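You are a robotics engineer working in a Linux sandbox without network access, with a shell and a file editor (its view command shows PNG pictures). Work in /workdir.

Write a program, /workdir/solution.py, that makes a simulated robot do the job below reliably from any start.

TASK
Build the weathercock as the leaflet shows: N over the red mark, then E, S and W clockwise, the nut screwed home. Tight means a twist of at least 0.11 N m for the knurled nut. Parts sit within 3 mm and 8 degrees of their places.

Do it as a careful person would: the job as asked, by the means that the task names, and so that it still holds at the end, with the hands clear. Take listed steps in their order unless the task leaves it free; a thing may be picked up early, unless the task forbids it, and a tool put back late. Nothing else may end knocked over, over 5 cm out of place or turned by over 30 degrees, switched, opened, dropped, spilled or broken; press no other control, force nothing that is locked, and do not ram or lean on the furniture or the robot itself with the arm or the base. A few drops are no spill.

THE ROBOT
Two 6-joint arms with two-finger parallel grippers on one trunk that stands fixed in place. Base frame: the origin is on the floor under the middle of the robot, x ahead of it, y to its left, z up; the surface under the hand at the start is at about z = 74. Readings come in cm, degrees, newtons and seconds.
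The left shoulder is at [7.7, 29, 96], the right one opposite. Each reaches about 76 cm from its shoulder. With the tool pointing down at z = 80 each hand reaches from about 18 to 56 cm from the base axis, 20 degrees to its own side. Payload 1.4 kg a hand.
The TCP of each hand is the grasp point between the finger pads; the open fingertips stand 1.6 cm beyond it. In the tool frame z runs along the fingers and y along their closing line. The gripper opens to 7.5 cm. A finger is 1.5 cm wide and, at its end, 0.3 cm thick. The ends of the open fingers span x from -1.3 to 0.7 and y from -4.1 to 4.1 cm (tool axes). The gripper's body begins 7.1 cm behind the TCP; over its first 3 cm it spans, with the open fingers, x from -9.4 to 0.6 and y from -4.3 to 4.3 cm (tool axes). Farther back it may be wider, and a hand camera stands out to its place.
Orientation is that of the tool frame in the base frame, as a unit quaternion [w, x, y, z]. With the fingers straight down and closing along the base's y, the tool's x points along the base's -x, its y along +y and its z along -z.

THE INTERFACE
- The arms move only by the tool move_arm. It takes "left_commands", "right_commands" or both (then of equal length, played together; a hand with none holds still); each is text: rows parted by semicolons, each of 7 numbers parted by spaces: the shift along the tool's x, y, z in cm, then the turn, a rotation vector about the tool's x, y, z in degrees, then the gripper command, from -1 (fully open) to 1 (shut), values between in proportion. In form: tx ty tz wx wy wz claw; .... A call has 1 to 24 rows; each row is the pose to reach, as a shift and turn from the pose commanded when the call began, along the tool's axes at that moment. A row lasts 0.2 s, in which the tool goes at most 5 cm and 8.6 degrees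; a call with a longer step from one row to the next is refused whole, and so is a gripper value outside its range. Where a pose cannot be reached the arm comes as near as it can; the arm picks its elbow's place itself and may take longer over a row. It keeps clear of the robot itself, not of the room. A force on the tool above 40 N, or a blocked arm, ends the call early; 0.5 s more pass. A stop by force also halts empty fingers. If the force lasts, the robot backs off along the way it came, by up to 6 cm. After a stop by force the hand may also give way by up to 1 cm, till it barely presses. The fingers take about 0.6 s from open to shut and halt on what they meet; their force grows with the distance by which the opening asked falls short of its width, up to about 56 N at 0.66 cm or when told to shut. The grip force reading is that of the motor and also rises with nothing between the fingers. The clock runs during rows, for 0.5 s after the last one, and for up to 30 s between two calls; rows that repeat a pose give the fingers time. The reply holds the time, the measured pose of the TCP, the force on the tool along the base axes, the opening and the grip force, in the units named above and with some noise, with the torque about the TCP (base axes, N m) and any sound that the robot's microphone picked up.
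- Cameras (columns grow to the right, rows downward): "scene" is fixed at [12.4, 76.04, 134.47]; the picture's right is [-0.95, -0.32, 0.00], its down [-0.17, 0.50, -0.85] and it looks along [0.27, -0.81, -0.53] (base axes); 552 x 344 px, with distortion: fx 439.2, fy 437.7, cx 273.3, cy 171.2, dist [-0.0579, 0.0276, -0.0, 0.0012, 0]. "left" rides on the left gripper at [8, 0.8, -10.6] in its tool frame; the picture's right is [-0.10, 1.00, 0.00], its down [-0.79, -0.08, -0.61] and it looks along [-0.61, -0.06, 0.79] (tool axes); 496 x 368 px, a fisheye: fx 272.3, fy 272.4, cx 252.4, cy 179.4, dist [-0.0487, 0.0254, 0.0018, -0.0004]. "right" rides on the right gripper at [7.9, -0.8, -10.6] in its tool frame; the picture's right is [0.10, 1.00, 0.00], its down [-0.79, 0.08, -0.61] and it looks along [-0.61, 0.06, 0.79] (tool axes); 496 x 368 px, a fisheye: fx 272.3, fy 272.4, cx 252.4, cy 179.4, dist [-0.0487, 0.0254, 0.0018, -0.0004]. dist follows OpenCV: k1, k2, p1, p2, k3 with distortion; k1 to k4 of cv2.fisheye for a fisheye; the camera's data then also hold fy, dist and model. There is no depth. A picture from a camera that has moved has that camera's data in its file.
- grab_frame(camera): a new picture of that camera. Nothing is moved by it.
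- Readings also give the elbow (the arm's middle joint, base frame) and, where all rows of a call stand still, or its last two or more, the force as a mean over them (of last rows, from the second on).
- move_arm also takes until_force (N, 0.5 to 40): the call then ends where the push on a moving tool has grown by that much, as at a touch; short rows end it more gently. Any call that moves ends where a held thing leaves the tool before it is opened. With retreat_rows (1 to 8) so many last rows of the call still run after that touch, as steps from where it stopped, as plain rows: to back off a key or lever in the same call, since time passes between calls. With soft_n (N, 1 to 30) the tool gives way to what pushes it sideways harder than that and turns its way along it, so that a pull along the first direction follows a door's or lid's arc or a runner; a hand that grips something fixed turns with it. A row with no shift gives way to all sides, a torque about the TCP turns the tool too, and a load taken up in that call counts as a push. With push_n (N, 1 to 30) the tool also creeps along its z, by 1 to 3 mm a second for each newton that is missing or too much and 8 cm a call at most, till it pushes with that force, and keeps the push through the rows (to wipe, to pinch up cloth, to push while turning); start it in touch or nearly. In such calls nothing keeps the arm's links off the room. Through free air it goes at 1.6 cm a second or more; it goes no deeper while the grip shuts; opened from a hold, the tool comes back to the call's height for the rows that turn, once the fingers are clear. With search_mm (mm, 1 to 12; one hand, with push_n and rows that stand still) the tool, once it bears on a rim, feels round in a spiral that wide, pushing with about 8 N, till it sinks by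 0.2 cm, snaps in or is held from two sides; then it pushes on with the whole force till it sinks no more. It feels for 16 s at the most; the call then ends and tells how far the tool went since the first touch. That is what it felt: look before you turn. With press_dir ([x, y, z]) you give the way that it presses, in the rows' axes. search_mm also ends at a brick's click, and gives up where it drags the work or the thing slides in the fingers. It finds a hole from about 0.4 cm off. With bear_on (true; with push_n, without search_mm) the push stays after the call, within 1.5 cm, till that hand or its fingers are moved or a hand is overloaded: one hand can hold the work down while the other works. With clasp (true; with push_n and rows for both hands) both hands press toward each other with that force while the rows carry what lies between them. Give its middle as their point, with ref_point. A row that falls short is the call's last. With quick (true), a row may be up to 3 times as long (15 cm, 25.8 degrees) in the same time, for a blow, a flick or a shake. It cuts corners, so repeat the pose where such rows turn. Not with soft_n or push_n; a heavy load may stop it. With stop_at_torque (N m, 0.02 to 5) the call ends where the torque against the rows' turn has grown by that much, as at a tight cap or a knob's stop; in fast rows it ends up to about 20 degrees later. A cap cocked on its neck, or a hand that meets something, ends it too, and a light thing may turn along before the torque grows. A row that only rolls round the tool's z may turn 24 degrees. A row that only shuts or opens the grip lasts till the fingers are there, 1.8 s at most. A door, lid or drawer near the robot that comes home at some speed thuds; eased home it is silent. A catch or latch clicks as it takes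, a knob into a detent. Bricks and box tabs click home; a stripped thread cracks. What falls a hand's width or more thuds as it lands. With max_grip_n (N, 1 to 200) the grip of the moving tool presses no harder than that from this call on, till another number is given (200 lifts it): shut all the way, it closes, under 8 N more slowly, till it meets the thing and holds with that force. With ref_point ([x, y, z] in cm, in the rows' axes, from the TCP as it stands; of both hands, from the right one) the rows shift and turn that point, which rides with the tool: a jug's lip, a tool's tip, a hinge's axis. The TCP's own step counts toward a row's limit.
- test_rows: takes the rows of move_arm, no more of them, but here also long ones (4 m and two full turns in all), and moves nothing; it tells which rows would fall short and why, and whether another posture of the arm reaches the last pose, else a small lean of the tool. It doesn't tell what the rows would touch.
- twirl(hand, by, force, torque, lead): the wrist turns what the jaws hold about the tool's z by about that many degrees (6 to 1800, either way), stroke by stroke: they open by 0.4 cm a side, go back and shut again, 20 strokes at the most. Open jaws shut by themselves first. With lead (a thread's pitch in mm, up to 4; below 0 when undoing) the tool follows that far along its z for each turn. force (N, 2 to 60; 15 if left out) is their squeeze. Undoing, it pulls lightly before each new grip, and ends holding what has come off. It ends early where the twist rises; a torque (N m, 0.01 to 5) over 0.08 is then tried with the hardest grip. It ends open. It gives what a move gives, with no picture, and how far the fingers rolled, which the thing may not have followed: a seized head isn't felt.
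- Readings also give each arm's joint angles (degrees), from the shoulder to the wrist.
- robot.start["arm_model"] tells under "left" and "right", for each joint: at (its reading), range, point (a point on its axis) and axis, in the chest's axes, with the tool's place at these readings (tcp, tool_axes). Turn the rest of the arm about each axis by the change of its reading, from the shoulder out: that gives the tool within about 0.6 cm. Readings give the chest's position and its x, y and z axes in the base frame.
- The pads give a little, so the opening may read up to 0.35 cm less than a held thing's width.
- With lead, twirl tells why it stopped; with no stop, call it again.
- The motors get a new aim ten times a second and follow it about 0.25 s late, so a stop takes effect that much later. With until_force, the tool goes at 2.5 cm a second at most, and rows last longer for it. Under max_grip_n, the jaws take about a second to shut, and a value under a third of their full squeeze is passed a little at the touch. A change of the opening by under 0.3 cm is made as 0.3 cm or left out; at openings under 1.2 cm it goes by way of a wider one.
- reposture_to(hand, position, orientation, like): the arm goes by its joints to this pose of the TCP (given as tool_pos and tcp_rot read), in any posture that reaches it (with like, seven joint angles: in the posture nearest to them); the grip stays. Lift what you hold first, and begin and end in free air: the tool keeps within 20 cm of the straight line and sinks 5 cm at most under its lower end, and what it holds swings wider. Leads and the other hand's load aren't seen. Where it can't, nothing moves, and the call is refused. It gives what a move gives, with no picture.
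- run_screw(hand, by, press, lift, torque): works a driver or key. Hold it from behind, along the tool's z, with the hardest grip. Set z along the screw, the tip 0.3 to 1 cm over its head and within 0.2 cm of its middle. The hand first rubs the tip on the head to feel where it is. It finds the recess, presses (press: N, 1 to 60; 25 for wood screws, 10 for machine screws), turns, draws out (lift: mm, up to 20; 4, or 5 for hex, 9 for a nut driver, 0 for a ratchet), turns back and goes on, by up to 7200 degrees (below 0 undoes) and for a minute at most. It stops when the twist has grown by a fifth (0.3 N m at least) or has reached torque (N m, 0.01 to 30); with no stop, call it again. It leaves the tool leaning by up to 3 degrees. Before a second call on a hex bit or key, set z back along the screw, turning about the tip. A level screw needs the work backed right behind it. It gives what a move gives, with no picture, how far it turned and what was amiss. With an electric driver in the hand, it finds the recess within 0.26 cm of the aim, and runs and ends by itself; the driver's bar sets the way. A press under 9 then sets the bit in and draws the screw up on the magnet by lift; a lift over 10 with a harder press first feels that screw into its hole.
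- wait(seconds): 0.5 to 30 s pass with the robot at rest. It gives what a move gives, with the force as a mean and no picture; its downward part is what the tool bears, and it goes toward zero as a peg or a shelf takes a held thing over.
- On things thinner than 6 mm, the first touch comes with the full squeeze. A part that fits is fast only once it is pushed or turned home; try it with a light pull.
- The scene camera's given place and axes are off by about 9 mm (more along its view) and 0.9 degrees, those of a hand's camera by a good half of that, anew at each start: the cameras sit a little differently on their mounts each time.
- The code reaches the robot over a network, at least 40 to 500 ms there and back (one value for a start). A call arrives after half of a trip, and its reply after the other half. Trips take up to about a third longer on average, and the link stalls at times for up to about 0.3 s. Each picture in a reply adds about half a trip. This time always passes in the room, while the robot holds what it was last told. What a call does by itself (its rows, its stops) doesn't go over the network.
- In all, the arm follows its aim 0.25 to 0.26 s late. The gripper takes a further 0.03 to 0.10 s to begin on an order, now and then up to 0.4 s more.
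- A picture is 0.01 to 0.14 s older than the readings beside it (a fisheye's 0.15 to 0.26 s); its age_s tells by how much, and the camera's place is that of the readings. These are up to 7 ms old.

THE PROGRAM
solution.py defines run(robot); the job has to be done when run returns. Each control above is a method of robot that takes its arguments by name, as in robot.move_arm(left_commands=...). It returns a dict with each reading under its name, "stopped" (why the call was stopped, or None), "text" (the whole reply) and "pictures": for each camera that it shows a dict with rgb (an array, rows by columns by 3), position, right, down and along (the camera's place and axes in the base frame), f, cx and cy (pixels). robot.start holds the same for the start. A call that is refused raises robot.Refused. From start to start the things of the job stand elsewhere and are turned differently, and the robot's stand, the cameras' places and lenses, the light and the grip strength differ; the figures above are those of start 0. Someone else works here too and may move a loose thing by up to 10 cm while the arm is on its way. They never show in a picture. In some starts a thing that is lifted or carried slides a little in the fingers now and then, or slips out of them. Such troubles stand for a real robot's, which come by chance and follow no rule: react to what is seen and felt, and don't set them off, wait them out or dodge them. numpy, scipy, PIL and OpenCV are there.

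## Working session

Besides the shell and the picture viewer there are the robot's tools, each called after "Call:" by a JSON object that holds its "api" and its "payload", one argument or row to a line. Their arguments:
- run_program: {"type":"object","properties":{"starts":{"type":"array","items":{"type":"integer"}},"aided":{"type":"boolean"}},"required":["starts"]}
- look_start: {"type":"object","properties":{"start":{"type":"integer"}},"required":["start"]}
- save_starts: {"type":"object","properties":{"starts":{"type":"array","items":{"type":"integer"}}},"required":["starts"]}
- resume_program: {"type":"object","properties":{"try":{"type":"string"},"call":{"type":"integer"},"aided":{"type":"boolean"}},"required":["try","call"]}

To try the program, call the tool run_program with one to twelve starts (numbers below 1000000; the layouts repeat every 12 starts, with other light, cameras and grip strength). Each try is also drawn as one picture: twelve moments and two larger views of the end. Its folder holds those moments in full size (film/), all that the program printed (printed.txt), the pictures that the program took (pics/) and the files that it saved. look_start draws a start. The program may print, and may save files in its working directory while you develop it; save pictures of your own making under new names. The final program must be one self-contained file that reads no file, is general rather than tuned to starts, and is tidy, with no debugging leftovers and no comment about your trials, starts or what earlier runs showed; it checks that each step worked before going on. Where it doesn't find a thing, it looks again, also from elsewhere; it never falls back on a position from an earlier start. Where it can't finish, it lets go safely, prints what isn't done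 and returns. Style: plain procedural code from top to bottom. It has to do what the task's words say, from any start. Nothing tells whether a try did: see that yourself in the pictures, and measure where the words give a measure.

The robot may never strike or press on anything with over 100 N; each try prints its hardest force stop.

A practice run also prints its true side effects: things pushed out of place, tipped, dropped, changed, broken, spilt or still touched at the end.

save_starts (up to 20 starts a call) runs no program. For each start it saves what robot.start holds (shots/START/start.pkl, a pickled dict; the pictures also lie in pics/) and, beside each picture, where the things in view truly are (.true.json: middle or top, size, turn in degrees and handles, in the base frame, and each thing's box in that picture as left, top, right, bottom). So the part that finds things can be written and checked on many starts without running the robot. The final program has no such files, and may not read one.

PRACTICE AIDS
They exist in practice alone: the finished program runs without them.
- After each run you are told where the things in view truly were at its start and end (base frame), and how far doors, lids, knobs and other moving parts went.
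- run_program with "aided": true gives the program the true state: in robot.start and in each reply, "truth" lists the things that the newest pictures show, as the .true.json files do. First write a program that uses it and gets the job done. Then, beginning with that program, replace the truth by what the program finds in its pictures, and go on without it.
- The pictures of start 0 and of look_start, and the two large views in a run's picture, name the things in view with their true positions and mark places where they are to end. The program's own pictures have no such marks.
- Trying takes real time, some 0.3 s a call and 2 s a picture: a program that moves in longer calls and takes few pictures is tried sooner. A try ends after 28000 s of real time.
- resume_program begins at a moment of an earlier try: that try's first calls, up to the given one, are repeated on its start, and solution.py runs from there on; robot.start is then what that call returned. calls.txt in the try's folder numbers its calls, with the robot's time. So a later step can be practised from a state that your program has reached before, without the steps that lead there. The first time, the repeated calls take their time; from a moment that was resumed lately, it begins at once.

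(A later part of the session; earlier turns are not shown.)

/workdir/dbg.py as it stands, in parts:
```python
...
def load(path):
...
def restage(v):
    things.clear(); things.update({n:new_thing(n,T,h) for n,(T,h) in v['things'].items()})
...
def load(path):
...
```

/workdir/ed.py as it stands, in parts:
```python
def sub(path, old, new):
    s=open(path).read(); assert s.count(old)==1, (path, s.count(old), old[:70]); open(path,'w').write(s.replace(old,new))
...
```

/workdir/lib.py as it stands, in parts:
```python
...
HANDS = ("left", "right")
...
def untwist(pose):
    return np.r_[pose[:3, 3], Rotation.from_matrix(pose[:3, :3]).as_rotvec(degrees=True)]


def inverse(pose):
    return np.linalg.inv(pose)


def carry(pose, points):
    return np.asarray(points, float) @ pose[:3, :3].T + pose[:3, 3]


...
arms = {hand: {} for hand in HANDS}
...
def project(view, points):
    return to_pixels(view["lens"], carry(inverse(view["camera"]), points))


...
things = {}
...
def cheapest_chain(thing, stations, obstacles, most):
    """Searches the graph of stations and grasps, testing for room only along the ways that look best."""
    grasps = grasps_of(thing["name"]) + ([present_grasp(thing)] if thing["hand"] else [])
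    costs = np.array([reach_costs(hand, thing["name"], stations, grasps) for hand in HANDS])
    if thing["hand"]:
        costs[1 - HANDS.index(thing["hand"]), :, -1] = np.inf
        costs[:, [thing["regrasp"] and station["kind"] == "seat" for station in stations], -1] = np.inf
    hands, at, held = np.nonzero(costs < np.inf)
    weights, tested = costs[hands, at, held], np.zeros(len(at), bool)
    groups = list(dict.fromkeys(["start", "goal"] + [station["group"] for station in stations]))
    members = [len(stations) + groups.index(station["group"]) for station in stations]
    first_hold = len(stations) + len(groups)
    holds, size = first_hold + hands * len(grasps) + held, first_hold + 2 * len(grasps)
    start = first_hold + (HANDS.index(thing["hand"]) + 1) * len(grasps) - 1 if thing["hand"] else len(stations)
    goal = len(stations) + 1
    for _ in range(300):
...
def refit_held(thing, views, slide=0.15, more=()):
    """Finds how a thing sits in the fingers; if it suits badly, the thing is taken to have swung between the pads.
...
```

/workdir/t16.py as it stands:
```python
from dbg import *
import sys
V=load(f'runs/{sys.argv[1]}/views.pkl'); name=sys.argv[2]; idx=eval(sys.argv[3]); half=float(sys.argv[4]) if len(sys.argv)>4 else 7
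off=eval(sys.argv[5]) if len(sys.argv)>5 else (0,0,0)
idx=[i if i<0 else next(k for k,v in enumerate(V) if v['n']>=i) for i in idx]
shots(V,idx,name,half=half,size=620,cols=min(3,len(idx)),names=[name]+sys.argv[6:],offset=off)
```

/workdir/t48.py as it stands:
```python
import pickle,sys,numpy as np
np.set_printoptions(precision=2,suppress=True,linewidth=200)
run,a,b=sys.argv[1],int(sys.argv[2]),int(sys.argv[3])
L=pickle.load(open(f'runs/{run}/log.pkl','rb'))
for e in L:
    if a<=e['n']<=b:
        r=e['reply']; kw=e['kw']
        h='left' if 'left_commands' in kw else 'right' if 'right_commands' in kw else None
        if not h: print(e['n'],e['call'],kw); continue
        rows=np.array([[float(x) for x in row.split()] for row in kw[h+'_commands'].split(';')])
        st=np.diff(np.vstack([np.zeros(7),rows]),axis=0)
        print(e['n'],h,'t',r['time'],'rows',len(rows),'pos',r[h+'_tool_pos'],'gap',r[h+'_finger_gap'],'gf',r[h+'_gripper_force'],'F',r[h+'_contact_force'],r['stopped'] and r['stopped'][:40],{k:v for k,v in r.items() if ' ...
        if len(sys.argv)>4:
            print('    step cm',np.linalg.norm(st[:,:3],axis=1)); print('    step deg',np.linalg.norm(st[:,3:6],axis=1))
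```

View /workdir/v/a.png

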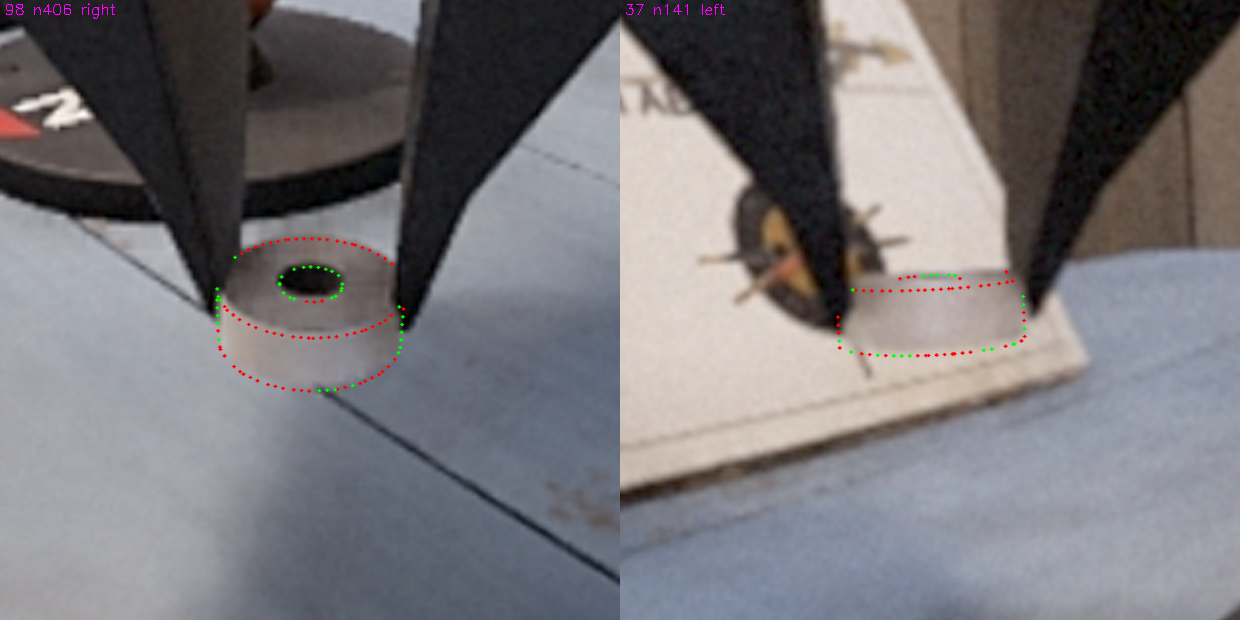

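```bash
cd /workdir && cat src/f_fitting.py
```

```text
# ---------------------------------------------------------------- fitting shapes to pictures

JOINT_PLAY = np.array([0.1, 0.05, 0.05, 0.07, 0.07, 0.12])
things = {}


def thing_pose(thing, stances):
    """A thing's pose in the base frame. It is kept in the frame of the tool that holds it or the thing that it is on."""
    if thing["on"]:
        return thing_pose(things[thing["on"]], stances) @ thing["pose"]
    return stances[thing["hand"]]["frames"][6] @ thing["pose"] if thing["hand"] else thing["pose"]


def place_of(thing):
    return thing_pose(thing, stances_now())


def bearers(thing):
    """The thing and those that it is built onto."""
    return [thing] + (bearers(things[thing["on"]]) if thing["on"] else [])


def robot_pieces(stances):
    pieces = []
    for stance in stances.values():
        pieces.append((gripper(stance["gap"]), stance["frames"][6]))
        pieces += [(shape, stance["frames"][k]) for k, shape in LINKS.items()]
    return pieces


def first_hits(scene, eye, points):
    """For the rays from the eye through points: where they first meet a shape (1 at the point), and its material."""
    nearest, material = np.full(len(points), np.inf), np.full(len(points), "", "U6")
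    ways = unit(points - eye)
    for shape, pose in scene:
        middle = carry(pose, shape["middle"]) - eye
        near = np.flatnonzero(length(middle - np.maximum(ways @ middle, 0)[:, None] * ways) < shape["radius"])
        if len(near):
            normals = shape["planes"][:, :3] @ pose[:3, :3].T
            closing = normals @ (points[near] - eye).T + 1e-9
            meet = -(normals @ (eye - pose[:3, 3]) + shape["planes"][:, 3])[:, None] / closing
            enter = np.maximum.reduceat(np.where(closing < 0, meet, -np.inf), shape["first"])
            leave = np.minimum.reduceat(np.where(closing > 0, meet, np.inf), shape["first"])
            enter[(enter > leave) | (enter < 0.02)] = np.inf
            closer = enter.min(0) < nearest[near]
            nearest[near[closer]] = enter.min(0)[closer]
            material[near[closer]] = shape["material"][enter.argmin(0)[closer]]
    return nearest, material


def in_picture(view, pixels, border=8):
    lens = view["lens"]
    inside = (pixels > border) & (pixels < np.subtract(lens["size"], border + 1))
    return inside.all(-1) & (length(pixels - lens["middle"]) < 1.0 * lens["focus"][0])


def outline(shape, pose, view, scene):
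    """Points on the shape's visible outlines (in its frame), the outward ways in the picture, and the materials."""
    eye, edges = carry(inverse(pose), view["camera"][:3, 3]), shape["edges"]
    facing = np.einsum("nkd,nd->nk", edges[:, 2:], eye - edges[:, 0]) > 0
    chosen = np.flatnonzero(facing[:, 0] != facing[:, 1])
    spans = length(np.cross(unit(edges[chosen, 0] - eye), unit(edges[chosen, 1] - eye))) * view["lens"]["focus"][0]
    ends = np.cumsum(spans)
    at = np.arange(1.0, ends[-1], max(2.0, ends[-1] / 400))
    k = np.searchsorted(ends, at)
    a, b, left, right = edges[chosen[k]].transpose(1, 0, 2)
    points = b + (a - b) * ((ends[k] - at) / spans[k])[:, None]
    depth, material = length(points - eye), shape["material"][shape["edge piece"][chosen[k]]]
    out = unit(np.cross(a - eye, b - eye))
    out *= (np.sign((out * (left + right)).sum(1)) * depth / view["lens"]["focus"][0])[:, None]
    pixels, ahead, aside = project(view, carry(pose, [points, points + 0.02 * unit(b - a), points + out]))
    ways = unit(ahead - pixels)[:, ::-1] * (1, -1)
    ways *= np.sign((ways * (aside - pixels)).sum(1))[:, None]
    reach, met = first_hits(scene, view["camera"][:3, 3], carry(pose, np.vstack([points - 0.5 * out, points + 1.5 * out])))
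    (inner, outer), (inner_met, outer_met) = reach.reshape(2, -1), met.reshape(2, -1)
    good = in_picture(view, pixels) & (inner_met == material) & (abs(inner - 1) * depth < 1.0)
    good &= (outer_met != material) & ((1 - outer) * depth < 0.6)
    return points[good], ways[good], material[good]


CONTRAST = {"black": (-0.8, -1.6, -0.8), "hole": (-1.6, -0.8, 0), "gold": (0.8, 1.6, -2.4), "copper": (3.2, -1.8, -1.4),
            "red": (3, -2, -1), "white": (2.4, 1.2, 0), "wood": (3, 0, -3), "steel": (0, 0, 0), "stand": (0, 0, 0)}


def find_edges(view, pixels, ways, material, search):
    """The three likeliest edges across each point of an outline: how far out they lie, and how well they suit."""
    offsets = np.arange(-search - 2, search + 2.1, 0.5)
    lines = pixels[:, None] + offsets[:, None] * ways[:, None]
    along = 0.7 * ways[:, None, ::-1] * (1, -1)
    colour = sum(np.split(sample(view["rgb"], np.vstack([lines - along, lines, lines + along])), 3)) / 3
    slope = length(colour[:, 2:] - colour[:, :-2])
    before, here, after = slope[:, 2:-4], slope[:, 3:-3], slope[:, 4:-2]
    tint = np.log(colour + 12)
    step = tint[:, 1:-7] - tint[:, 7:-1]
    suits = np.einsum("nkc,nc->nk", step, np.array([CONTRAST[name] for name in material]))
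    suits = np.where((material == "steel")[:, None], 2 * length(step), suits)
    suits = np.clip(suits, 0, 1) * here / (here + 0.25 * here.max(1, keepdims=True) + 3) * 1.3
    suits *= (here > before) & (here >= after)
    places = offsets[4:-4] + 0.25 * (before - after) / np.minimum(before + after - 2 * here, -1e-6)
    best = np.argsort(-suits, 1)[:, :3]
    suits = np.take_along_axis(suits, best, 1)
    return np.take_along_axis(places, best, 1) * (suits > 0), suits


def scene_of(view, others):
    """All shapes, with their poses, that may hide something in a view."""
    return robot_pieces(view["stances"]) + [(thing["shape"], thing_pose(thing, view["stances"])) for thing in others]


def trace(view, thing, scene, search):
    """The thing's outline in a view with the edges found near it, or None if none of it shows."""
    pose = thing_pose(thing, view["stances"])
    if carry(inverse(view["camera"]) @ pose, thing["shape"]["middle"])[2] < 0:
        return None
    points, ways, material = outline(thing["shape"], pose, view, scene)
    if len(points) < 4:
        return None
    pixels = project(view, carry(pose, points))
    places, suits = find_edges(view, pixels, ways, material, search)
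    return {"view": view, "thing": thing, "points": points, "ways": ways, "material": material,
            "edges": places + (pixels * ways).sum(1)[:, None], "suits": suits}


def trace_misses(found):
    """How far the found edges lie from the outline, and how the outline moves with a shift of its points."""
    view, ways = found["view"], found["ways"]
    points = carry(thing_pose(found["thing"], view["stances"]), found["points"])
    across = (project(view, points + np.vstack([np.zeros(3), 0.001 * np.eye(3)])[:, None]) * ways).sum(2)
    return found["edges"] - across[0][:, None], points, (across[1:] - across[0]).T / 0.001


def support(traces):
    """The share of outline points that lie on a suiting edge."""
    if not traces:
        return 0.0
    return np.concatenate([(np.exp(-0.5 * (trace_misses(found)[0] / 0.9) ** 2) * np.minimum(1, 2 * found["suits"])).max(1)
                           for found in traces]).mean()


def fit(fitted, views, others=(), searches=(8, 4, 3), play=True):
    """Moves things, within their spreads, till their outlines lie on the edges in the views.

    A thing's spread holds the shifts and turns that it may make, as columns, in its own frame about its "pivot".
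    What is built onto it goes along. With play, the arms' joints may give a little in each view too.
    Each thing is told its "support" and how many outline points "showed".
    """
    stances = list({id(stance): stance for view in views for stance in view["stances"].values()}.values()) * play
    column = {id(item): 6 * k for k, item in enumerate(fitted + stances)}
    state = np.concatenate([np.zeros(6 * len(fitted))] + [stance["play"] / JOINT_PLAY for stance in stances])
    starts = [thing["pose"] @ shift(*thing["pivot"]) for thing in fitted]
    every = fitted + [thing for thing in others if id(thing) not in column]
    movers = {id(thing): [bearer for bearer in bearers(thing) if id(bearer) in column] for thing in every}
    for search in searches:
        scenes = [scene_of(view, every) for view in views]
        traces = [found for view, scene in zip(views, scenes) for thing in every
                  if movers[id(thing)] and (found := trace(view, thing, scene, search))]
        for scale in np.geomspace(max(0.8, search / 2), 0.8 if search == searches[-1] else max(0.8, search / 5), 5):
            normal, pull = np.eye(len(state)), -state
            for found in traces:
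                view, thing = found["view"], found["thing"]
                misses, points, slopes = trace_misses(found)
                shares = found["suits"] * np.exp(-0.5 * (misses / scale) ** 2)
                weight = shares.sum(1) / (shares.sum(1) + 0.15)
                miss = (shares * misses).sum(1) / (shares.sum(1) + 1e-9)
                moves = np.zeros((len(points), len(state)))
                for mover in movers[id(thing)]:
                    pose = thing_pose(mover, view["stances"])
                    turns = np.radians(np.cross(points - carry(pose, mover["pivot"]), slopes))
                    moves[:, column[id(mover)]:][:, :6] = np.c_[slopes @ pose[:3, :3], turns @ pose[:3, :3]] @ mover["spread"]
                for hand, sign in ((view["hand"], -1), (thing["hand"], 1)):
                    if hand and play:
                        stance = view["stances"][hand]
                        joints = np.c_[slopes, np.radians(np.cross(points, slopes))] @ jacobian(hand, stance["frames"], 0)
                        moves[:, column[id(stance)]:][:, :6] += sign * joints * JOINT_PLAY
                weight /= (1.2 * scale) ** 2 * (1 + len(points) / 150)
                normal += moves.T * weight @ moves
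                pull = pull + moves.T @ (weight * miss)
            state = state + np.linalg.solve(normal, pull)
            for thing, start, values in zip(fitted, starts, state.reshape(-1, 6)):
                thing["pose"] = start @ twist(thing["spread"] @ values) @ shift(*-thing["pivot"])
            for stance, values in zip(stances, state.reshape(-1, 6)[len(fitted):]):
                stance["play"] = values * JOINT_PLAY
            for view in views * play:
                place_view(view)
    for thing in fitted:
        own = [found for found in traces if any(mover is thing for mover in movers[id(found["thing"])])]
        thing.update(support=support(own), showed=sum(len(found["points"]) for found in own))
    return traces


def new_thing(name, pose, hand=None):
    return {"name": name, "shape": SHAPES[name], "pose": pose, "hand": hand, "on": None,
            "pivot": SHAPES[name]["middle"], "spread": np.zeros((6, 6))}


def loosen(thing, shifts, turns, axes=np.eye(4)):
    """Sets how far a fit may shift and turn the thing, along axes in the frame that it is kept in."""
    ways = (inverse(thing["pose"]) @ axes)[:3, :3]
    thing["spread"] = np.kron(np.eye(2), ways) * np.r_[np.ones(3) * shifts, np.ones(3) * turns]
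    return thing
```

```bash
cd /workdir && python3 - <<'EOF'
from ed import *
p='src/f_fitting.py'
sub(p,'''    """The thing's outline in a view with the edges found near it, or None if none of it shows."""
''','''    """The thing's outline in a view with the edges found near it, or None if none of it shows.

    The ring's top looks white only under the open sky; in the hand it mirrors the gripper, as any steel does.
    """
''')
sub(p,'''    pixels = project(view, carry(pose, points))
    places, suits''','''    if thing["hand"]:
        material[material == "white"] = "steel"
    pixels = project(view, carry(pose, points))
    places, suits''')
EOF
./build.sh d_full.py
cat > t58.py <<'EOF'
from dbg import *
import lib,sys,glob
out=[]
lib.say=lambda *a:out.append(a); lib.truth=lambda n:None
lib.moved=lambda t,b:'%s %s s%.2f/%d'%(carry(t['pose'],t['pivot'])-carry(b,t['pivot']),untwist(t['pose']@inverse(b))[3:].round(1),t['support'],t['showed'])
name=sys.argv[1]
for d in sorted(glob.glob(sys.argv[2])):
    V=load(d+'/views.pkl')
    for k,v in enumerate(V):
        if 'things' in v and name in v['things'] and v['things'][name][1] and not V[k-1]['things'][name][1]:
            restage(v); t=things[name]; h=t['hand']
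            for hh in HANDS: arms[hh]['stance']=v['stances'][hh]
            arms[h]['gap']=v['stances'][h]['gap']
            t.update(grasp={'width':2.4},pivot=np.array([0,0,.53])); out.clear()
            try: refit_held(t,[v])
            except Failed as e: print(e)
            print(d[5:],v['n'],*[x for x in out[-1] if x is not None],flush=True)
    del V
EOF
python3 t58.py ring 'runs/03[12]_start*'
```

```text
031_start25 480 in hand 2.11 [ 0.03 -0.01  0.05] [ 1.1  4.3 -1.5] s0.84/54 like 0.84
031_start26 471 in hand 2.11 [-0.01 -0.   -0.05] [0.1 0.3 0.1] s0.90/92 like 0.31
031_start27 594 in hand 2.26 [-0.01 -0.02 -0.04] [-0.   0.3 -0.1] s0.91/92 like 0.31
031_start28 487 in hand 2.11 [-0.01 -0.03  0.04] [-0.2  1.6  0.3] s0.74/56 like 0.29
031_start29 802 in hand 2.11 [-0.02 -0.05 -0.01] [ 0.  -0.2 -0.2] s0.59/78 like 0.24
031_start31 494 in hand 2.24 [ 0.   -0.01 -0.05] [ 0.1  0.4 -0.1] s0.87/94 like 0.36
031_start32 489 in hand 2.26 [-0.01 -0.01  0.02] [-0.2 -0.6  0.2] s0.86/74 like 0.60
031_start34 442 in hand 2.21 [-0.01 -0.03  0.02] [-0.1  0.3  0.2] s0.95/91 like 0.54
031_start35 530 in hand 2.12 [ 0.    0.01 -0.04] [ 0.2  0.6 -0.3] s0.77/84 like 0.53
031_start36 463 in hand 2.12 [-0.04  0.    0.  ] [0.1 0.7 0.1] s0.66/73 like 0.36
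032_start37 562 in hand 2.15 [ 0.   -0.04  0.03] [0.  0.6 0. ] s0.89/77 like 0.48
032_start38 458 in hand 2.24 [-0.01 -0.01 -0.03] [ 0.1  0.1 -0.2] s0.84/81 like 0.84
032_start39 435 in hand 2.24 [-0.01 -0.04 -0.03] [-0.2 -0.3  0.1] s0.80/86 like 0.68
032_start40 665 in hand 2.1 [-0.12 -0.03 -0.01] [0.1 0.7 0. ] s0.79/98 like 0.63
032_start41 406 in hand 2.12 [-0.06  0.01 -0.01] [0.1 0.7 0.3] s0.81/111 like -0.06
032_start41 620 in hand 2.11 [-0.01 -0.   -0.03] [-0.5  0.4  0.4] s0.81/97 like 0.15
032_start42 141 in hand 2.11 [-0.04 -0.04 -0.05] [-0.   1.1 -0.3] s0.64/63 like -0.35
032_start42 240 in hand 2.18 [ 0.04 -0.06 -0.03] [ 0.2  2.  -0.2] s0.88/74 like 0.08
032_start42 571 in hand 2.24 [ 0.08 -0.05 -0.08] [-0.3 -0.2 -0.1] s0.82/102 like 0.56
032_start43 485 in hand 2.19 [ 0.04  0.   -0.06] [-0.2 -0.1  0.2] s0.68/91 like 0.33
032_start45 529 in hand 2.3 [-0.01 -0.03 -0.01] [-0.1  1.4 -0. ] s0.76/91 like 0.06
032_start47 419 in hand 2.3 [-0.    0.01 -0.04] [ 0.1  2.6 -0.2] s0.68/74 like 0.49
032_start53 532 in hand 2.24 [-0.08 -0.02 -0.07] [ 0.   1.4 -0.1] s0.82/82 like 0.32
```

```bash
cd /workdir && for d in runs/03[12]_start*; do awk -v d=$d '/^  \[[0-9]*\] (ring|arrow|nut|hub|N|E|S|W|small ball|large ball|cockerel) (aside )?[lr] /{r=$2} /in hand.*t[0-9]* \[/&&r!="ring"{print substr(d,6), r, $0}' $d/printed.txt | cut -c1-250; done; for s in 53 39 43; do grep -B7 -A1 "nut is not where" runs/032_start$s/printed.txt | cut -c1-220; done
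```

```text
031_start25 W   [406] in hand 0.49 [-0.03 -0.02  0.08] [ 0.  -0.5 -0.8] s0.54/93 like -0.25 T[47.1, -20.1, 82.5] y101 t90 [0.54 0.46 0.45 0.34 0.46 0.21 0.4 ]
031_start25 small   [463] in hand 3.5 [ 0.01 -0.01 -0.04] [-0.4 -0.6  0.4] s0.55/141 [-0.02  0.09 -0.04] [ 0.  -0.   0.4] s0.77/1592 [ 0.03 -0.01 -0.01] [-0.   0.  -0.4] s0.76/1282 like 0.79 T[54.0, 0.9, 85.6] y-175 t2 [0.55 0.51 0.48 0.5  0.46 0.46 
031_start36 nut   [592] in hand 2.51 [ 0.02  0.   -0.03] [ 0.1 -0.6 -0.1] s0.55/71 [ 0.01  0.06 -0.05] [0.  0.  0.8] s0.82/1230 [0.04 0.02 0.06] [ 0.   0.  -0.7] s0.82/790 [ 0.03 -0.01  0.01] [ 0.   0.  -0.5] s0.83/205 like 0.66 T[54.0, -4.0, 91.9] y
032_start37 W   [479] in hand 0.52 [-0.18 -0.03  0.51] [ 0.1 19.8 -0.9] s0.59/45 like 0.13 T[47.3, -20.1, 82.6] y22 t90 [0.51 0.42 0.5  0.33 0.44 0.19 0.59]
032_start37 W   [485] in hand 0.52 [ 0.2  -0.01 -0.58] [ -1.6 -20.2  -0.1] s0.68/236 [0.07 0.01 0.08] [-0.   0.   1.1] s0.74/1363 [-0.03  0.01  0.06] [-0.  -0.  -0.7] s0.71/869 like 0.24 T[54.0, -5.9, 86.9] y-91 t20 [0.41 0.5  0.28 0.68 0.14 0.39 0.1
032_start42 arrow   [613] in hand 2.11 [ 0.04 -0.03 -0.14] [  2.8 -11.2  -3.9] s0.26/256 like 0.37 T[27.9, -14.6, 79.0] y109 t2 [0.26 0.26 0.19 0.26 0.21 0.2  0.13]
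032_start43 large   [100] in hand 5.28 [ 0.   -0.01 -0.04] [-0.4 -1.3  0.7] s0.50/209 like 0.78 T[45.5, 16.3, 79.4] y-11 t2 [0.5  0.41 0.38 0.37 0.3  0.24 0.27]
032_start43 E   [296] in hand 0.48 [-0.04  0.01  0.11] [2.8 0.3 0.5] s0.54/165 [-0.07 -0.02 -0.1 ] [-0. -0.  1.] s0.64/640 [-0.01  0.01 -0.05] [ 0.   0.  -0.1] s0.53/305 like 0.78 T[54.1, 7.7, 83.2] y88 t1 [0.54 0.45 0.47 0.36 0.54 0.16 0.18]
032_start43 small   [467] in hand 3.63 [-0.01  0.    0.  ] [ 0.7 -0.1 -0.8] s0.50/146 [-0.04  0.11  0.06] [ 0.   0.  -0.6] s0.68/1380 [-0.02  0.02  0.01] [-0.   0.   0.7] s0.68/1192 like 0.78 T[54.0, 1.0, 85.6] y120 t1 [0.5  0.45 0.41 0.45 0.36 0.38 
032_start47 arrow   [465] in hand 2.3 [ 0.09 -0.01  0.01] [ 2.6 -0.9  1.2] s0.63/280 [ 0.13 -0.09  0.03] [-0.  -0.  -0.4] s0.72/856 [-0.07 -0.05  0.04] [ 0.  -0.   0.4] s0.75/549 like 0.88 T[54.0, 11.2, 96.7] y-76 t1 [0.55 0.63 0.07 0.09 0.05 0.07 0.
  [590] lower [ 0.06 -0.04 -0.03] 0.2 [2.3, -2.1, 3.5]
  [592] in hand 2.15 [-0.02  0.01  0.01] [-3.3 -0.9 -2.4] s0.87/347 [ 0.   -0.06 -0.03] [-0. -0. -0.] s0.75/1133 [-0.01  0.01  0.01] [-0.   0.  -0.2] s0.74/824 like 0.78 T[59.0, 15.9, 89.2] y-69 t2
  [592] down [0.08 0.04 0.  ]
  [597] seated [ 0.04 -0.   -0.01] [-0.5  0.4  4. ] s0.86/390 like 0.81 T[59.0, 15.9, 89.2] y-69 t0
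CHECKPOINT arrow 599 cpu 246 rss 163/288
  [599] nut l start t54 az-20 p0.7 c3.0 r50 > l seat t54 az-14 p0.7 c3.0 r41
  [603] seen 5.0 [0.11 0.02 0.01] [-0. -0. -0.] s0.01/67 like -0.02 T[51.3, 1.7, 74.6] y66 t0
Trouble: the nut is not where it was.
CHECKPOINT trouble 603 cpu 247 rss 163/288
  [518] lower [-0.02  0.05 -0.19] 0.1 [-0.2, -0.1, 1.5]
  [520] in hand 2.27 [ 0.01 -0.   -0.05] [ 1.  -0.2 -1.4] s0.71/368 [-0.01  0.   -0.04] [-0. -0.  0.] s0.77/1341 [ 0.02 -0.   -0.  ] [0.  0.  0.1] s0.77/1103 like 0.93 T[54.0, 1.0, 89.2] y-72 t0
  [520] down [-0.05  0.   -0.01]
  [525] seated [0.   0.01 0.02] [-0.5 -0.4 -0. ] s0.77/381 like 0.83 T[54.0, 1.0, 89.2] y-72 t1
CHECKPOINT arrow 527 cpu 236 rss 191/289
  [527] nut r start t54 az80 p0.7 c3.0 r42 > r seat t54 az39 p0.7 c3.0 r36
  [531] seen 5.0 [-0.02 -0.   -0.  ] [-0.  0.  0.] s0.01/67 like -0.26 T[38.7, -8.7, 74.6] y-46 t0
Trouble: the nut is not where it was.
CHECKPOINT trouble 531 cpu 237 rss 191/289
  [669] lower [ 0.1   0.03 -0.06] 0.4 [-0.1, 0.2, 4.0]
  [671] in hand 2.19 [-0.   -0.01 -0.04] [-0.2 -0.3  0.5] s0.77/359 [-0.05  0.05 -0.05] [0.  0.  0.2] s0.68/1399 [ 0.01  0.01 -0.  ] [-0.  -0.  -0.2] s0.68/1068 like 0.93 T[54.0, 1.0, 89.2] y-73 t0
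  [671] down [ 0.09 -0.03  0.01]
  [676] seated [ 0.02 -0.02  0.05] [ 0.1 -0.6 -0.4] s0.72/422 like 0.85 T[54.0, 1.0, 89.2] y-73 t0
CHECKPOINT arrow 678 cpu 237 rss 191/288
  [678] nut r start t54 az-31 p0.7 c3.0 r52 > r seat t54 az36 p0.7 c3.0 r37
  [682] seen 5.0 [0.05 0.03 0.  ] [-0.   0.   0.1] s0.04/77 like -0.02 T[48.6, -40.3, 74.6] y-119 t0
Trouble: the nut is not where it was.
CHECKPOINT trouble 682 cpu 238 rss 191/288
```

```bash
cd /workdir; for s in 53 39 43; do grep "found nut" runs/032_start$s/printed.txt | cut -c1-220; done; for s in 37 40; do grep "found large" runs/032_start$s/printed.txt | cut -c1-220; done; grep -B8 -A12 "arrow has slipped" runs/032_start42/printed.txt | cut -c1-230; grep -B8 -A8 "did not get the E" runs/032_start40/printed.txt | cut -c1-230
```

```text
  [84] found nut [42.24 -3.75 74.63] 3.55  up [-0.  0.  1.] T[43.9, -3.0, 74.6] y65 t0
  [689] found nut [49.76  0.69 74.6 ] 3.46  up [-0. -0.  1.] T[51.3, 1.7, 74.6] y66 t0
  [85] found nut [36.93 -0.62 74.63] 3.61  up [0. 0. 1.] T[38.1, -1.5, 74.6] y-34 t0
  [616] found nut [37.65 -7.84 74.59] 3.47  up [-0.  0.  1.] T[38.7, -8.7, 74.6] y-46 t0
  [84] found nut [ 53.04 -34.81  74.61] 3.42  up [-0.  0.  1.] T[53.3, -34.0, 74.6] y-119 t0
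  [768] found nut [ 48.19 -41.    74.62] 3.16  up [-0.  0.  1.] T[48.6, -40.3, 74.6] y-119 t0
  [84] found large ball [33.33 11.44 76.3 ] 3.43  up [-0. -0.  1.] T[33.4, 11.6, 76.3] y89 t0
  [175] found large ball [30.29 16.17 76.31] 3.47  up [-0. -0.  1.] T[30.4, 16.3, 76.3] y91 t0
  [82] found large ball [31.97 16.3  76.32] 3.24  up [-0. -0.  1.] T[32.9, 15.4, 76.3] y-123 t0
  [174] found large ball [37.51 17.26 76.35] 3.17  up [-0.  0.  1.] T[38.5, 16.1, 76.3] y-124 t0
  [591] down [ 0.09 -0.03 -0.04]
  [596] seated [ 0.05 -0.02 -0.01] [0.  0.5 0.1] s0.84/91 like 0.94 T[54.0, 10.9, 87.6] y29 t0
CHECKPOINT ring 597 cpu 253 rss 160/289
  [597] arrow l start t40 az-139^ p2.1 c9.0 r26 > l seat t40 az48^ p2.1 c9.0 r22
  [602] seen 5.0 [-0.05  0.27 -0.01] [0.  0.  0.2] s0.81/284 like 0.90 T[27.8, -14.5, 75.2] y101 t0
  [604] seen 2.0 [-0.03 -0.02 -0.02] [ 0.  -0.   0.1] s0.80/534 like 0.89 T[27.8, -14.5, 75.2] y101 t0
  [611] off [-0.04 -0.09 -0.03 -0.24 -0.33  0.17] gap 2.11 2.4 [-0.04 -0.08 -0.02]
  [613] in hand 2.11 [ 0.04 -0.03 -0.14] [  2.8 -11.2  -3.9] s0.26/256 like 0.37 T[27.9, -14.6, 79.0] y109 t2 [0.26 0.26 0.19 0.26 0.21 0.2  0.13]
Trouble: the arrow has slipped.
CHECKPOINT trouble 613 cpu 260 rss 185/289
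  [620] lower [ 0.05 -0.08 -0.07] 0.2 [-2.6, 2.0, 1.1]
  [705] known foot 2.33
  [705] known leaflet 2.12
  [705] known rack 2.20
  [705] known nut 2.69
  [705] known cockerel 2.54
  [705] found arrow [ 26.   -15.08  75.18] 2.97  up [-0.  0.  1.] T[27.9, -14.7, 75.2] y110 t0
CHECKPOINT surveyed 705 cpu 278 rss 167/289
  [705] arrow l start t56 az-130 p2.1 c6.8 r25 > l seat t56 az48 p2.1 c6.8 r21
  [708] seen 5.0 [-0.    0.05 -0.05] [0.  0.  0.1] s0.83/305 like 0.74 T[27.9, -14.7, 75.2] y110 t0
  [710] seen 2.0 [-0.04  0.   -0.06] [0.1 0.  0.1] s0.80/607 like 0.72 T[27.9, -14.7, 75.2] y110 t0
  [335] in hand 1.47 [-0.01 -0.02  0.03] [ 0.6 -0.1  0.1] s0.75/210 like 0.78 T[28.4, -6.7, 78.7] y147 t91
  [337] lower [-0.14  0.1  -0.01] 0.2 [-0.1, 1.5, 2.8]
  [341] lies [-0.13  0.09 -0.  ] [-0.  -0.   0.3] s0.83/183 like 0.94 T[28.0, -6.4, 74.6] y148 t90
CHECKPOINT E 341 cpu 204 rss 152/289
  [341] E r start t1 az-30 p2.2 c1.3 r21 > r seat t90 az6 p2.2 c1.3 r18
  [349] seen 5.0 [-0.05  0.24 -0.  ] [-0.  -0.  -5.2] s0.42/214 like 0.85 T[28.0, -6.4, 74.6] y148 t90
  [351] seen 2.0 [-0.08  0.02 -0.  ] [ 0.  -0.  -0.2] s0.41/439 like 0.81 T[28.0, -6.4, 74.6] y148 t90
  [358] off [ 0.    0.13 -0.73 -0.42  2.64  0.14] gap 0.0 0.5 [-0.   -0.08 -0.73]
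Trouble: the fingers did not get the E as planned.
CHECKPOINT trouble 359 cpu 206 rss 153/289
  [445] known foot 2.25
  [445] known leaflet 2.05
  [445] known rack 2.17
  [445] known E 2.26
  [445] known S 2.19
  [445] known W 2.30
  [445] known small ball 2.57
```

```bash
cd /workdir && python3 t16.py 032_start42 arrow "[604,606,613]" 11; head -30 runs/032_start45/printed.txt | cut -c1-200
```

```text
  [84] found foot [53.43 11.76 83.8 ] 3.25  up [-0. -0.  1.] T[54.0, 11.0, 83.8] y-90 t0
  [84] found leaflet [82.02  3.83 87.19] 2.47  up [-0.  0.  1.] T[82.3, 2.6, 87.3] y-86 t0
  [84] found rack [50.92 41.42 75.5 ] 2.66  up [-0.  0.  1.]
  [84] found hub [65.41 32.75 75.5 ] 3.40  up [0. 0. 1.] T[66.4, 31.8, 75.5] y6 t0
  [84] found arrow [48.3  -0.93 75.2 ] 3.39  up [-0. -0.  1.] T[48.6, -1.7, 75.2] y12 t0
  [84] found cockerel [ 34.5  -22.35  79.16] 3.13  up [0.01 0.   1.  ] T[34.5, -22.9, 79.1] y-26 t0
  [84] found large ball [36.98 13.07 76.3 ] 3.31  up [ 0. -0.  1.] T[37.5, 12.6, 76.3] y127 t0
  [84] found small ball [ 45.2  -24.91  75.62] 3.44  up [ 0. -0.  1.] T[45.1, -25.6, 75.6] y-161 t0
  [84] found E [69.38 53.53 74.55] 3.18  up [-0.08  1.    0.  ] T[70.8, 52.6, 74.6] y-40 t90
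  [84] found W [52.07 27.03 74.56] 3.14  up [-0.08  1.    0.02] T[52.9, 26.3, 74.6] y145 t90
  [84] found N [36.24 45.55 74.57] 3.06  up [-0.08  1.    0.  ] T[37.3, 45.2, 74.6] y-3 t90
  [84] found S [35.12 27.15 74.6 ] 2.95  up [-0.08  1.    0.  ] T[35.9, 26.8, 74.6] y-105 t90
  [84] found nut [65.27  1.76 74.61] 3.61  up [-0. -0.  1.] T[65.7, 0.7, 74.6] y85 t0
CHECKPOINT surveyed 84 cpu 82 rss 135/289
  [165] known foot 2.53
  [165] known leaflet 2.13
  [165] known rack 2.16
  [165] known large ball 2.51
  [165] known hub 2.63
  [165] known N 2.24
  [165] known E 2.40
  [165] known S 2.15
  [165] known W 2.32
  [165] known small ball 2.57
  [165] known arrow 2.63
  [165] known nut 2.61
  [165] known cockerel 2.55
  [165] found ring [55.07 -8.64 74.42] 3.20  up [0.01 0.   1.  ] T[55.3, -9.5, 74.4] y-80 t0
CHECKPOINT surveyed 165 cpu 94 rss 156/289
  [165] large ball l start t44 az51^ p2.3 c0.8 r38 > l seat t44 az-89^ p2.3 c0.8 r22
```

View /workdir/v/a.png

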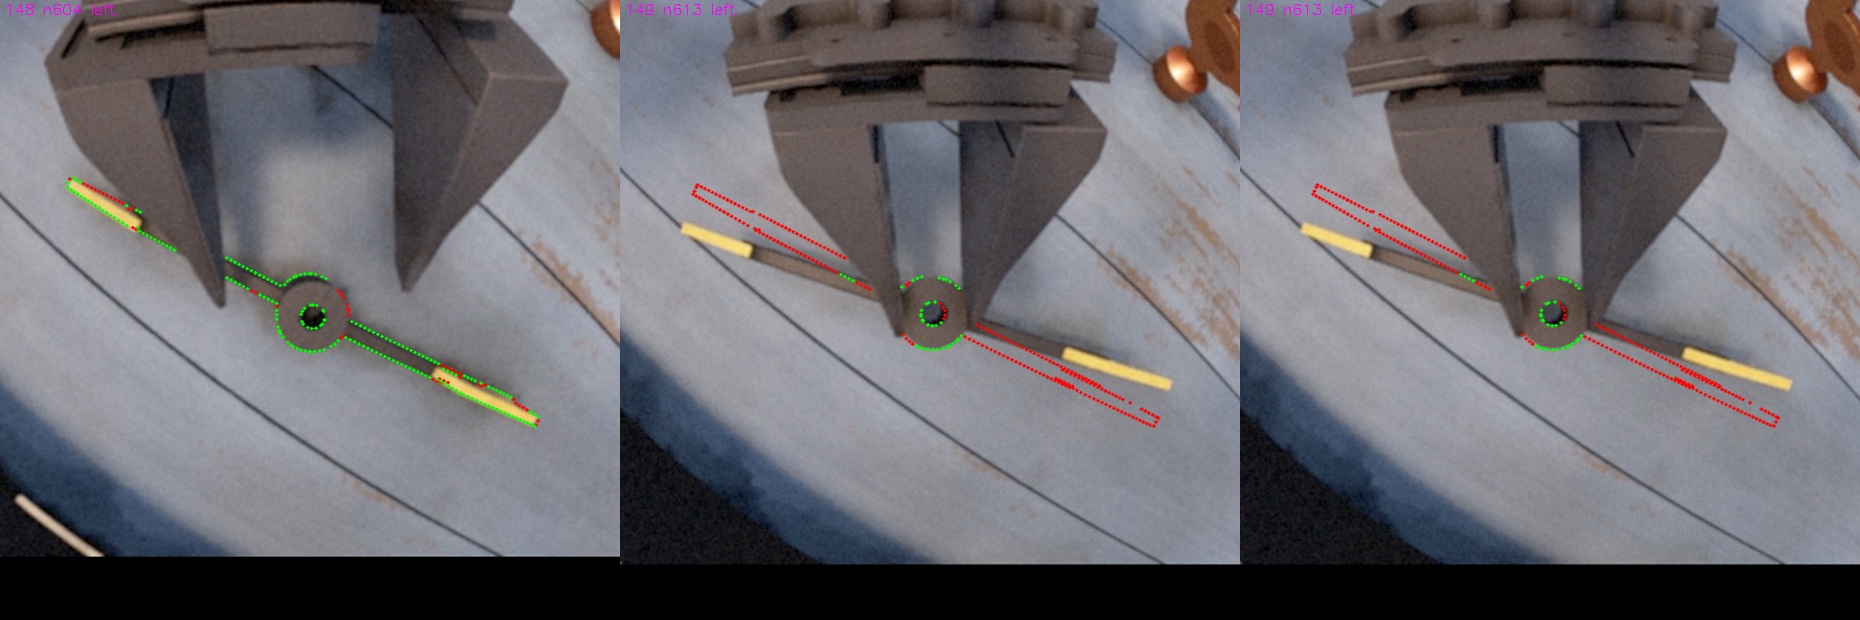

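```bash
cd /workdir && python3 t16.py 032_start40 E "[341,349,351]" 9; python3 t48.py 032_start40 346 362; grep -A14 "445\] known cockerel" runs/032_start40/printed.txt | cut -c1-200
```

```text
346 right t 1002.2 rows 24 pos [29.53, -7.76, 82.28] gap 1.47 gf 0.0 F [0.3, -1.0, 1.5] None {}
347 right t 1003.8 rows 4 pos [29.48, -7.88, 80.66] gap 1.47 gf 0.0 F [0.3, 0.7, 1.8] None {}
348 right t 1005.1 rows 3 pos [29.48, -7.86, 80.58] gap 1.89 gf 0.1 F [0.5, -0.5, 1.0] None {}
349 grab_frame {'camera': 'right'}
350 right t 1007.4 rows 5 pos [29.33, -7.66, 77.81] gap 1.89 gf 0.0 F [-0.8, -0.4, 1.0] None {}
351 grab_frame {'camera': 'right'}
352 right t 1009.7 rows 6 pos [29.17, -7.77, 76.55] gap 1.87 gf 0.2 F [-1.4, -1.3, 7.2] None {}
353 right t 1010.8 rows 2 pos [29.19, -7.78, 76.5] gap 1.86 gf 0.0 F [-2.4, -1.5, 12.3] None {}
354 right t 1011.9 rows 2 pos [29.23, -7.79, 76.47] gap 1.84 gf 0.0 F [-3.9, -4.0, 15.7] None {}
355 right t 1013.0 rows 2 pos [29.23, -7.78, 76.44] gap 1.82 gf 0.0 F [-4.1, -2.0, 22.5] None {}
356 right t 1014.1 rows 2 pos [29.26, -7.77, 76.39] gap 1.82 gf 0.1 F [-6.4, -2.9, 26.4] None {}
357 right t 1015.2 rows 2 pos [29.16, -7.75, 76.56] gap 1.87 gf 0.0 F [0.9, 0.6, 4.0] None {}
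358 right t 1016.7 rows 3 pos [29.3, -7.59, 76.56] gap 0.0 gf 40.7 F [2.1, 1.0, 3.2] None {}
359 right t 1018.2 rows 3 pos [29.2, -7.54, 76.54] gap 1.9 gf 0.1 F [0.7, 0.3, 1.0] None {}
360 left t 1019.3 rows 2 pos [27.32, 45.17, 101.58] gap 2.98 gf 0.1 F [1.1, 0.0, 1.0] None {}
361 right t 1020.4 rows 2 pos [29.07, -7.59, 76.48] gap 1.9 gf 0.1 F [0.1, -1.8, 0.8] None {}
362 right t 1022.5 rows 7 pos [28.89, -7.44, 79.56] gap 1.9 gf 0.2 F [0.2, -0.8, -1.3] None {}
  [445] known cockerel 2.60
CHECKPOINT surveyed 445 cpu 217 rss 157/289
  [445] E r start t1 az-27 p3.0 c1.8 r23 > r seat t90 az6 p3.0 c1.8 r19
  [448] seen 5.0 [ 0.2   0.13 -0.01] [-0.  -0.   0.4] s0.59/238 like 0.87 T[27.6, -7.0, 74.6] y148 t90
  [450] seen 2.0 [ 0.04  0.02 -0.03] [-0.  -0.1  0.1] s0.57/454 like 0.85 T[27.6, -7.0, 74.6] y148 t90
  [457] off [ 0.01 -0.23 -0.01  1.   -0.02 -0.55] gap 0.5 0.5 [-0.03 -0.16  0.  ]
  [459] in hand 0.5 [-0.14 -0.01  0.03] [ 0.6 -0.8 -1.2] s0.72/131 like 0.96 T[27.6, -6.9, 78.5] y149 t90
CHECKPOINT E 459 cpu 234 rss 157/289
  [459] E r seat t90 az5 p3.0 c5.8 r18
  [466] in hand 0.5 [ 0.02 -0.02 -0.06] [ 0.9 -0.5  0. ] s0.74/217 [ 0.16  0.13 -0.17] [ 0.  -0.  -0.1] s0.75/749 [ 0.03 -0.   -0.  ] [ 0.  -0.   0.1] s0.70/400 like 0.82 T[53.7, 2.4, 86.7] y89 t0
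  [470] over [-0.   -0.01  0.26] 2
  [471] touched [ 0.03 -0.02 -0.14] aim [0. 0.]
  [472] worked [ 0.01 -0.02  0.15] by [-0.02 -0.01 -1.31] [-1.27  1.63  0.5 ]
  [473] lower [ 0.17 -0.02  0.06] 0.3 [-1.8, -2.2, 2.6]
  [475] in hand 0.5 [ 0.03 -0.01  0.02] [ 0.  -0.2 -0. ] s0.77/136 [ 0.03  0.09 -0.01] [-0.  -0.  -0.2] s0.73/775 [-0.   -0.01 -0.01] [ 0.   0.  -1.6] s0.70/400 like 0.85 T[54.2, 2.7, 83.1] y89 t0
```

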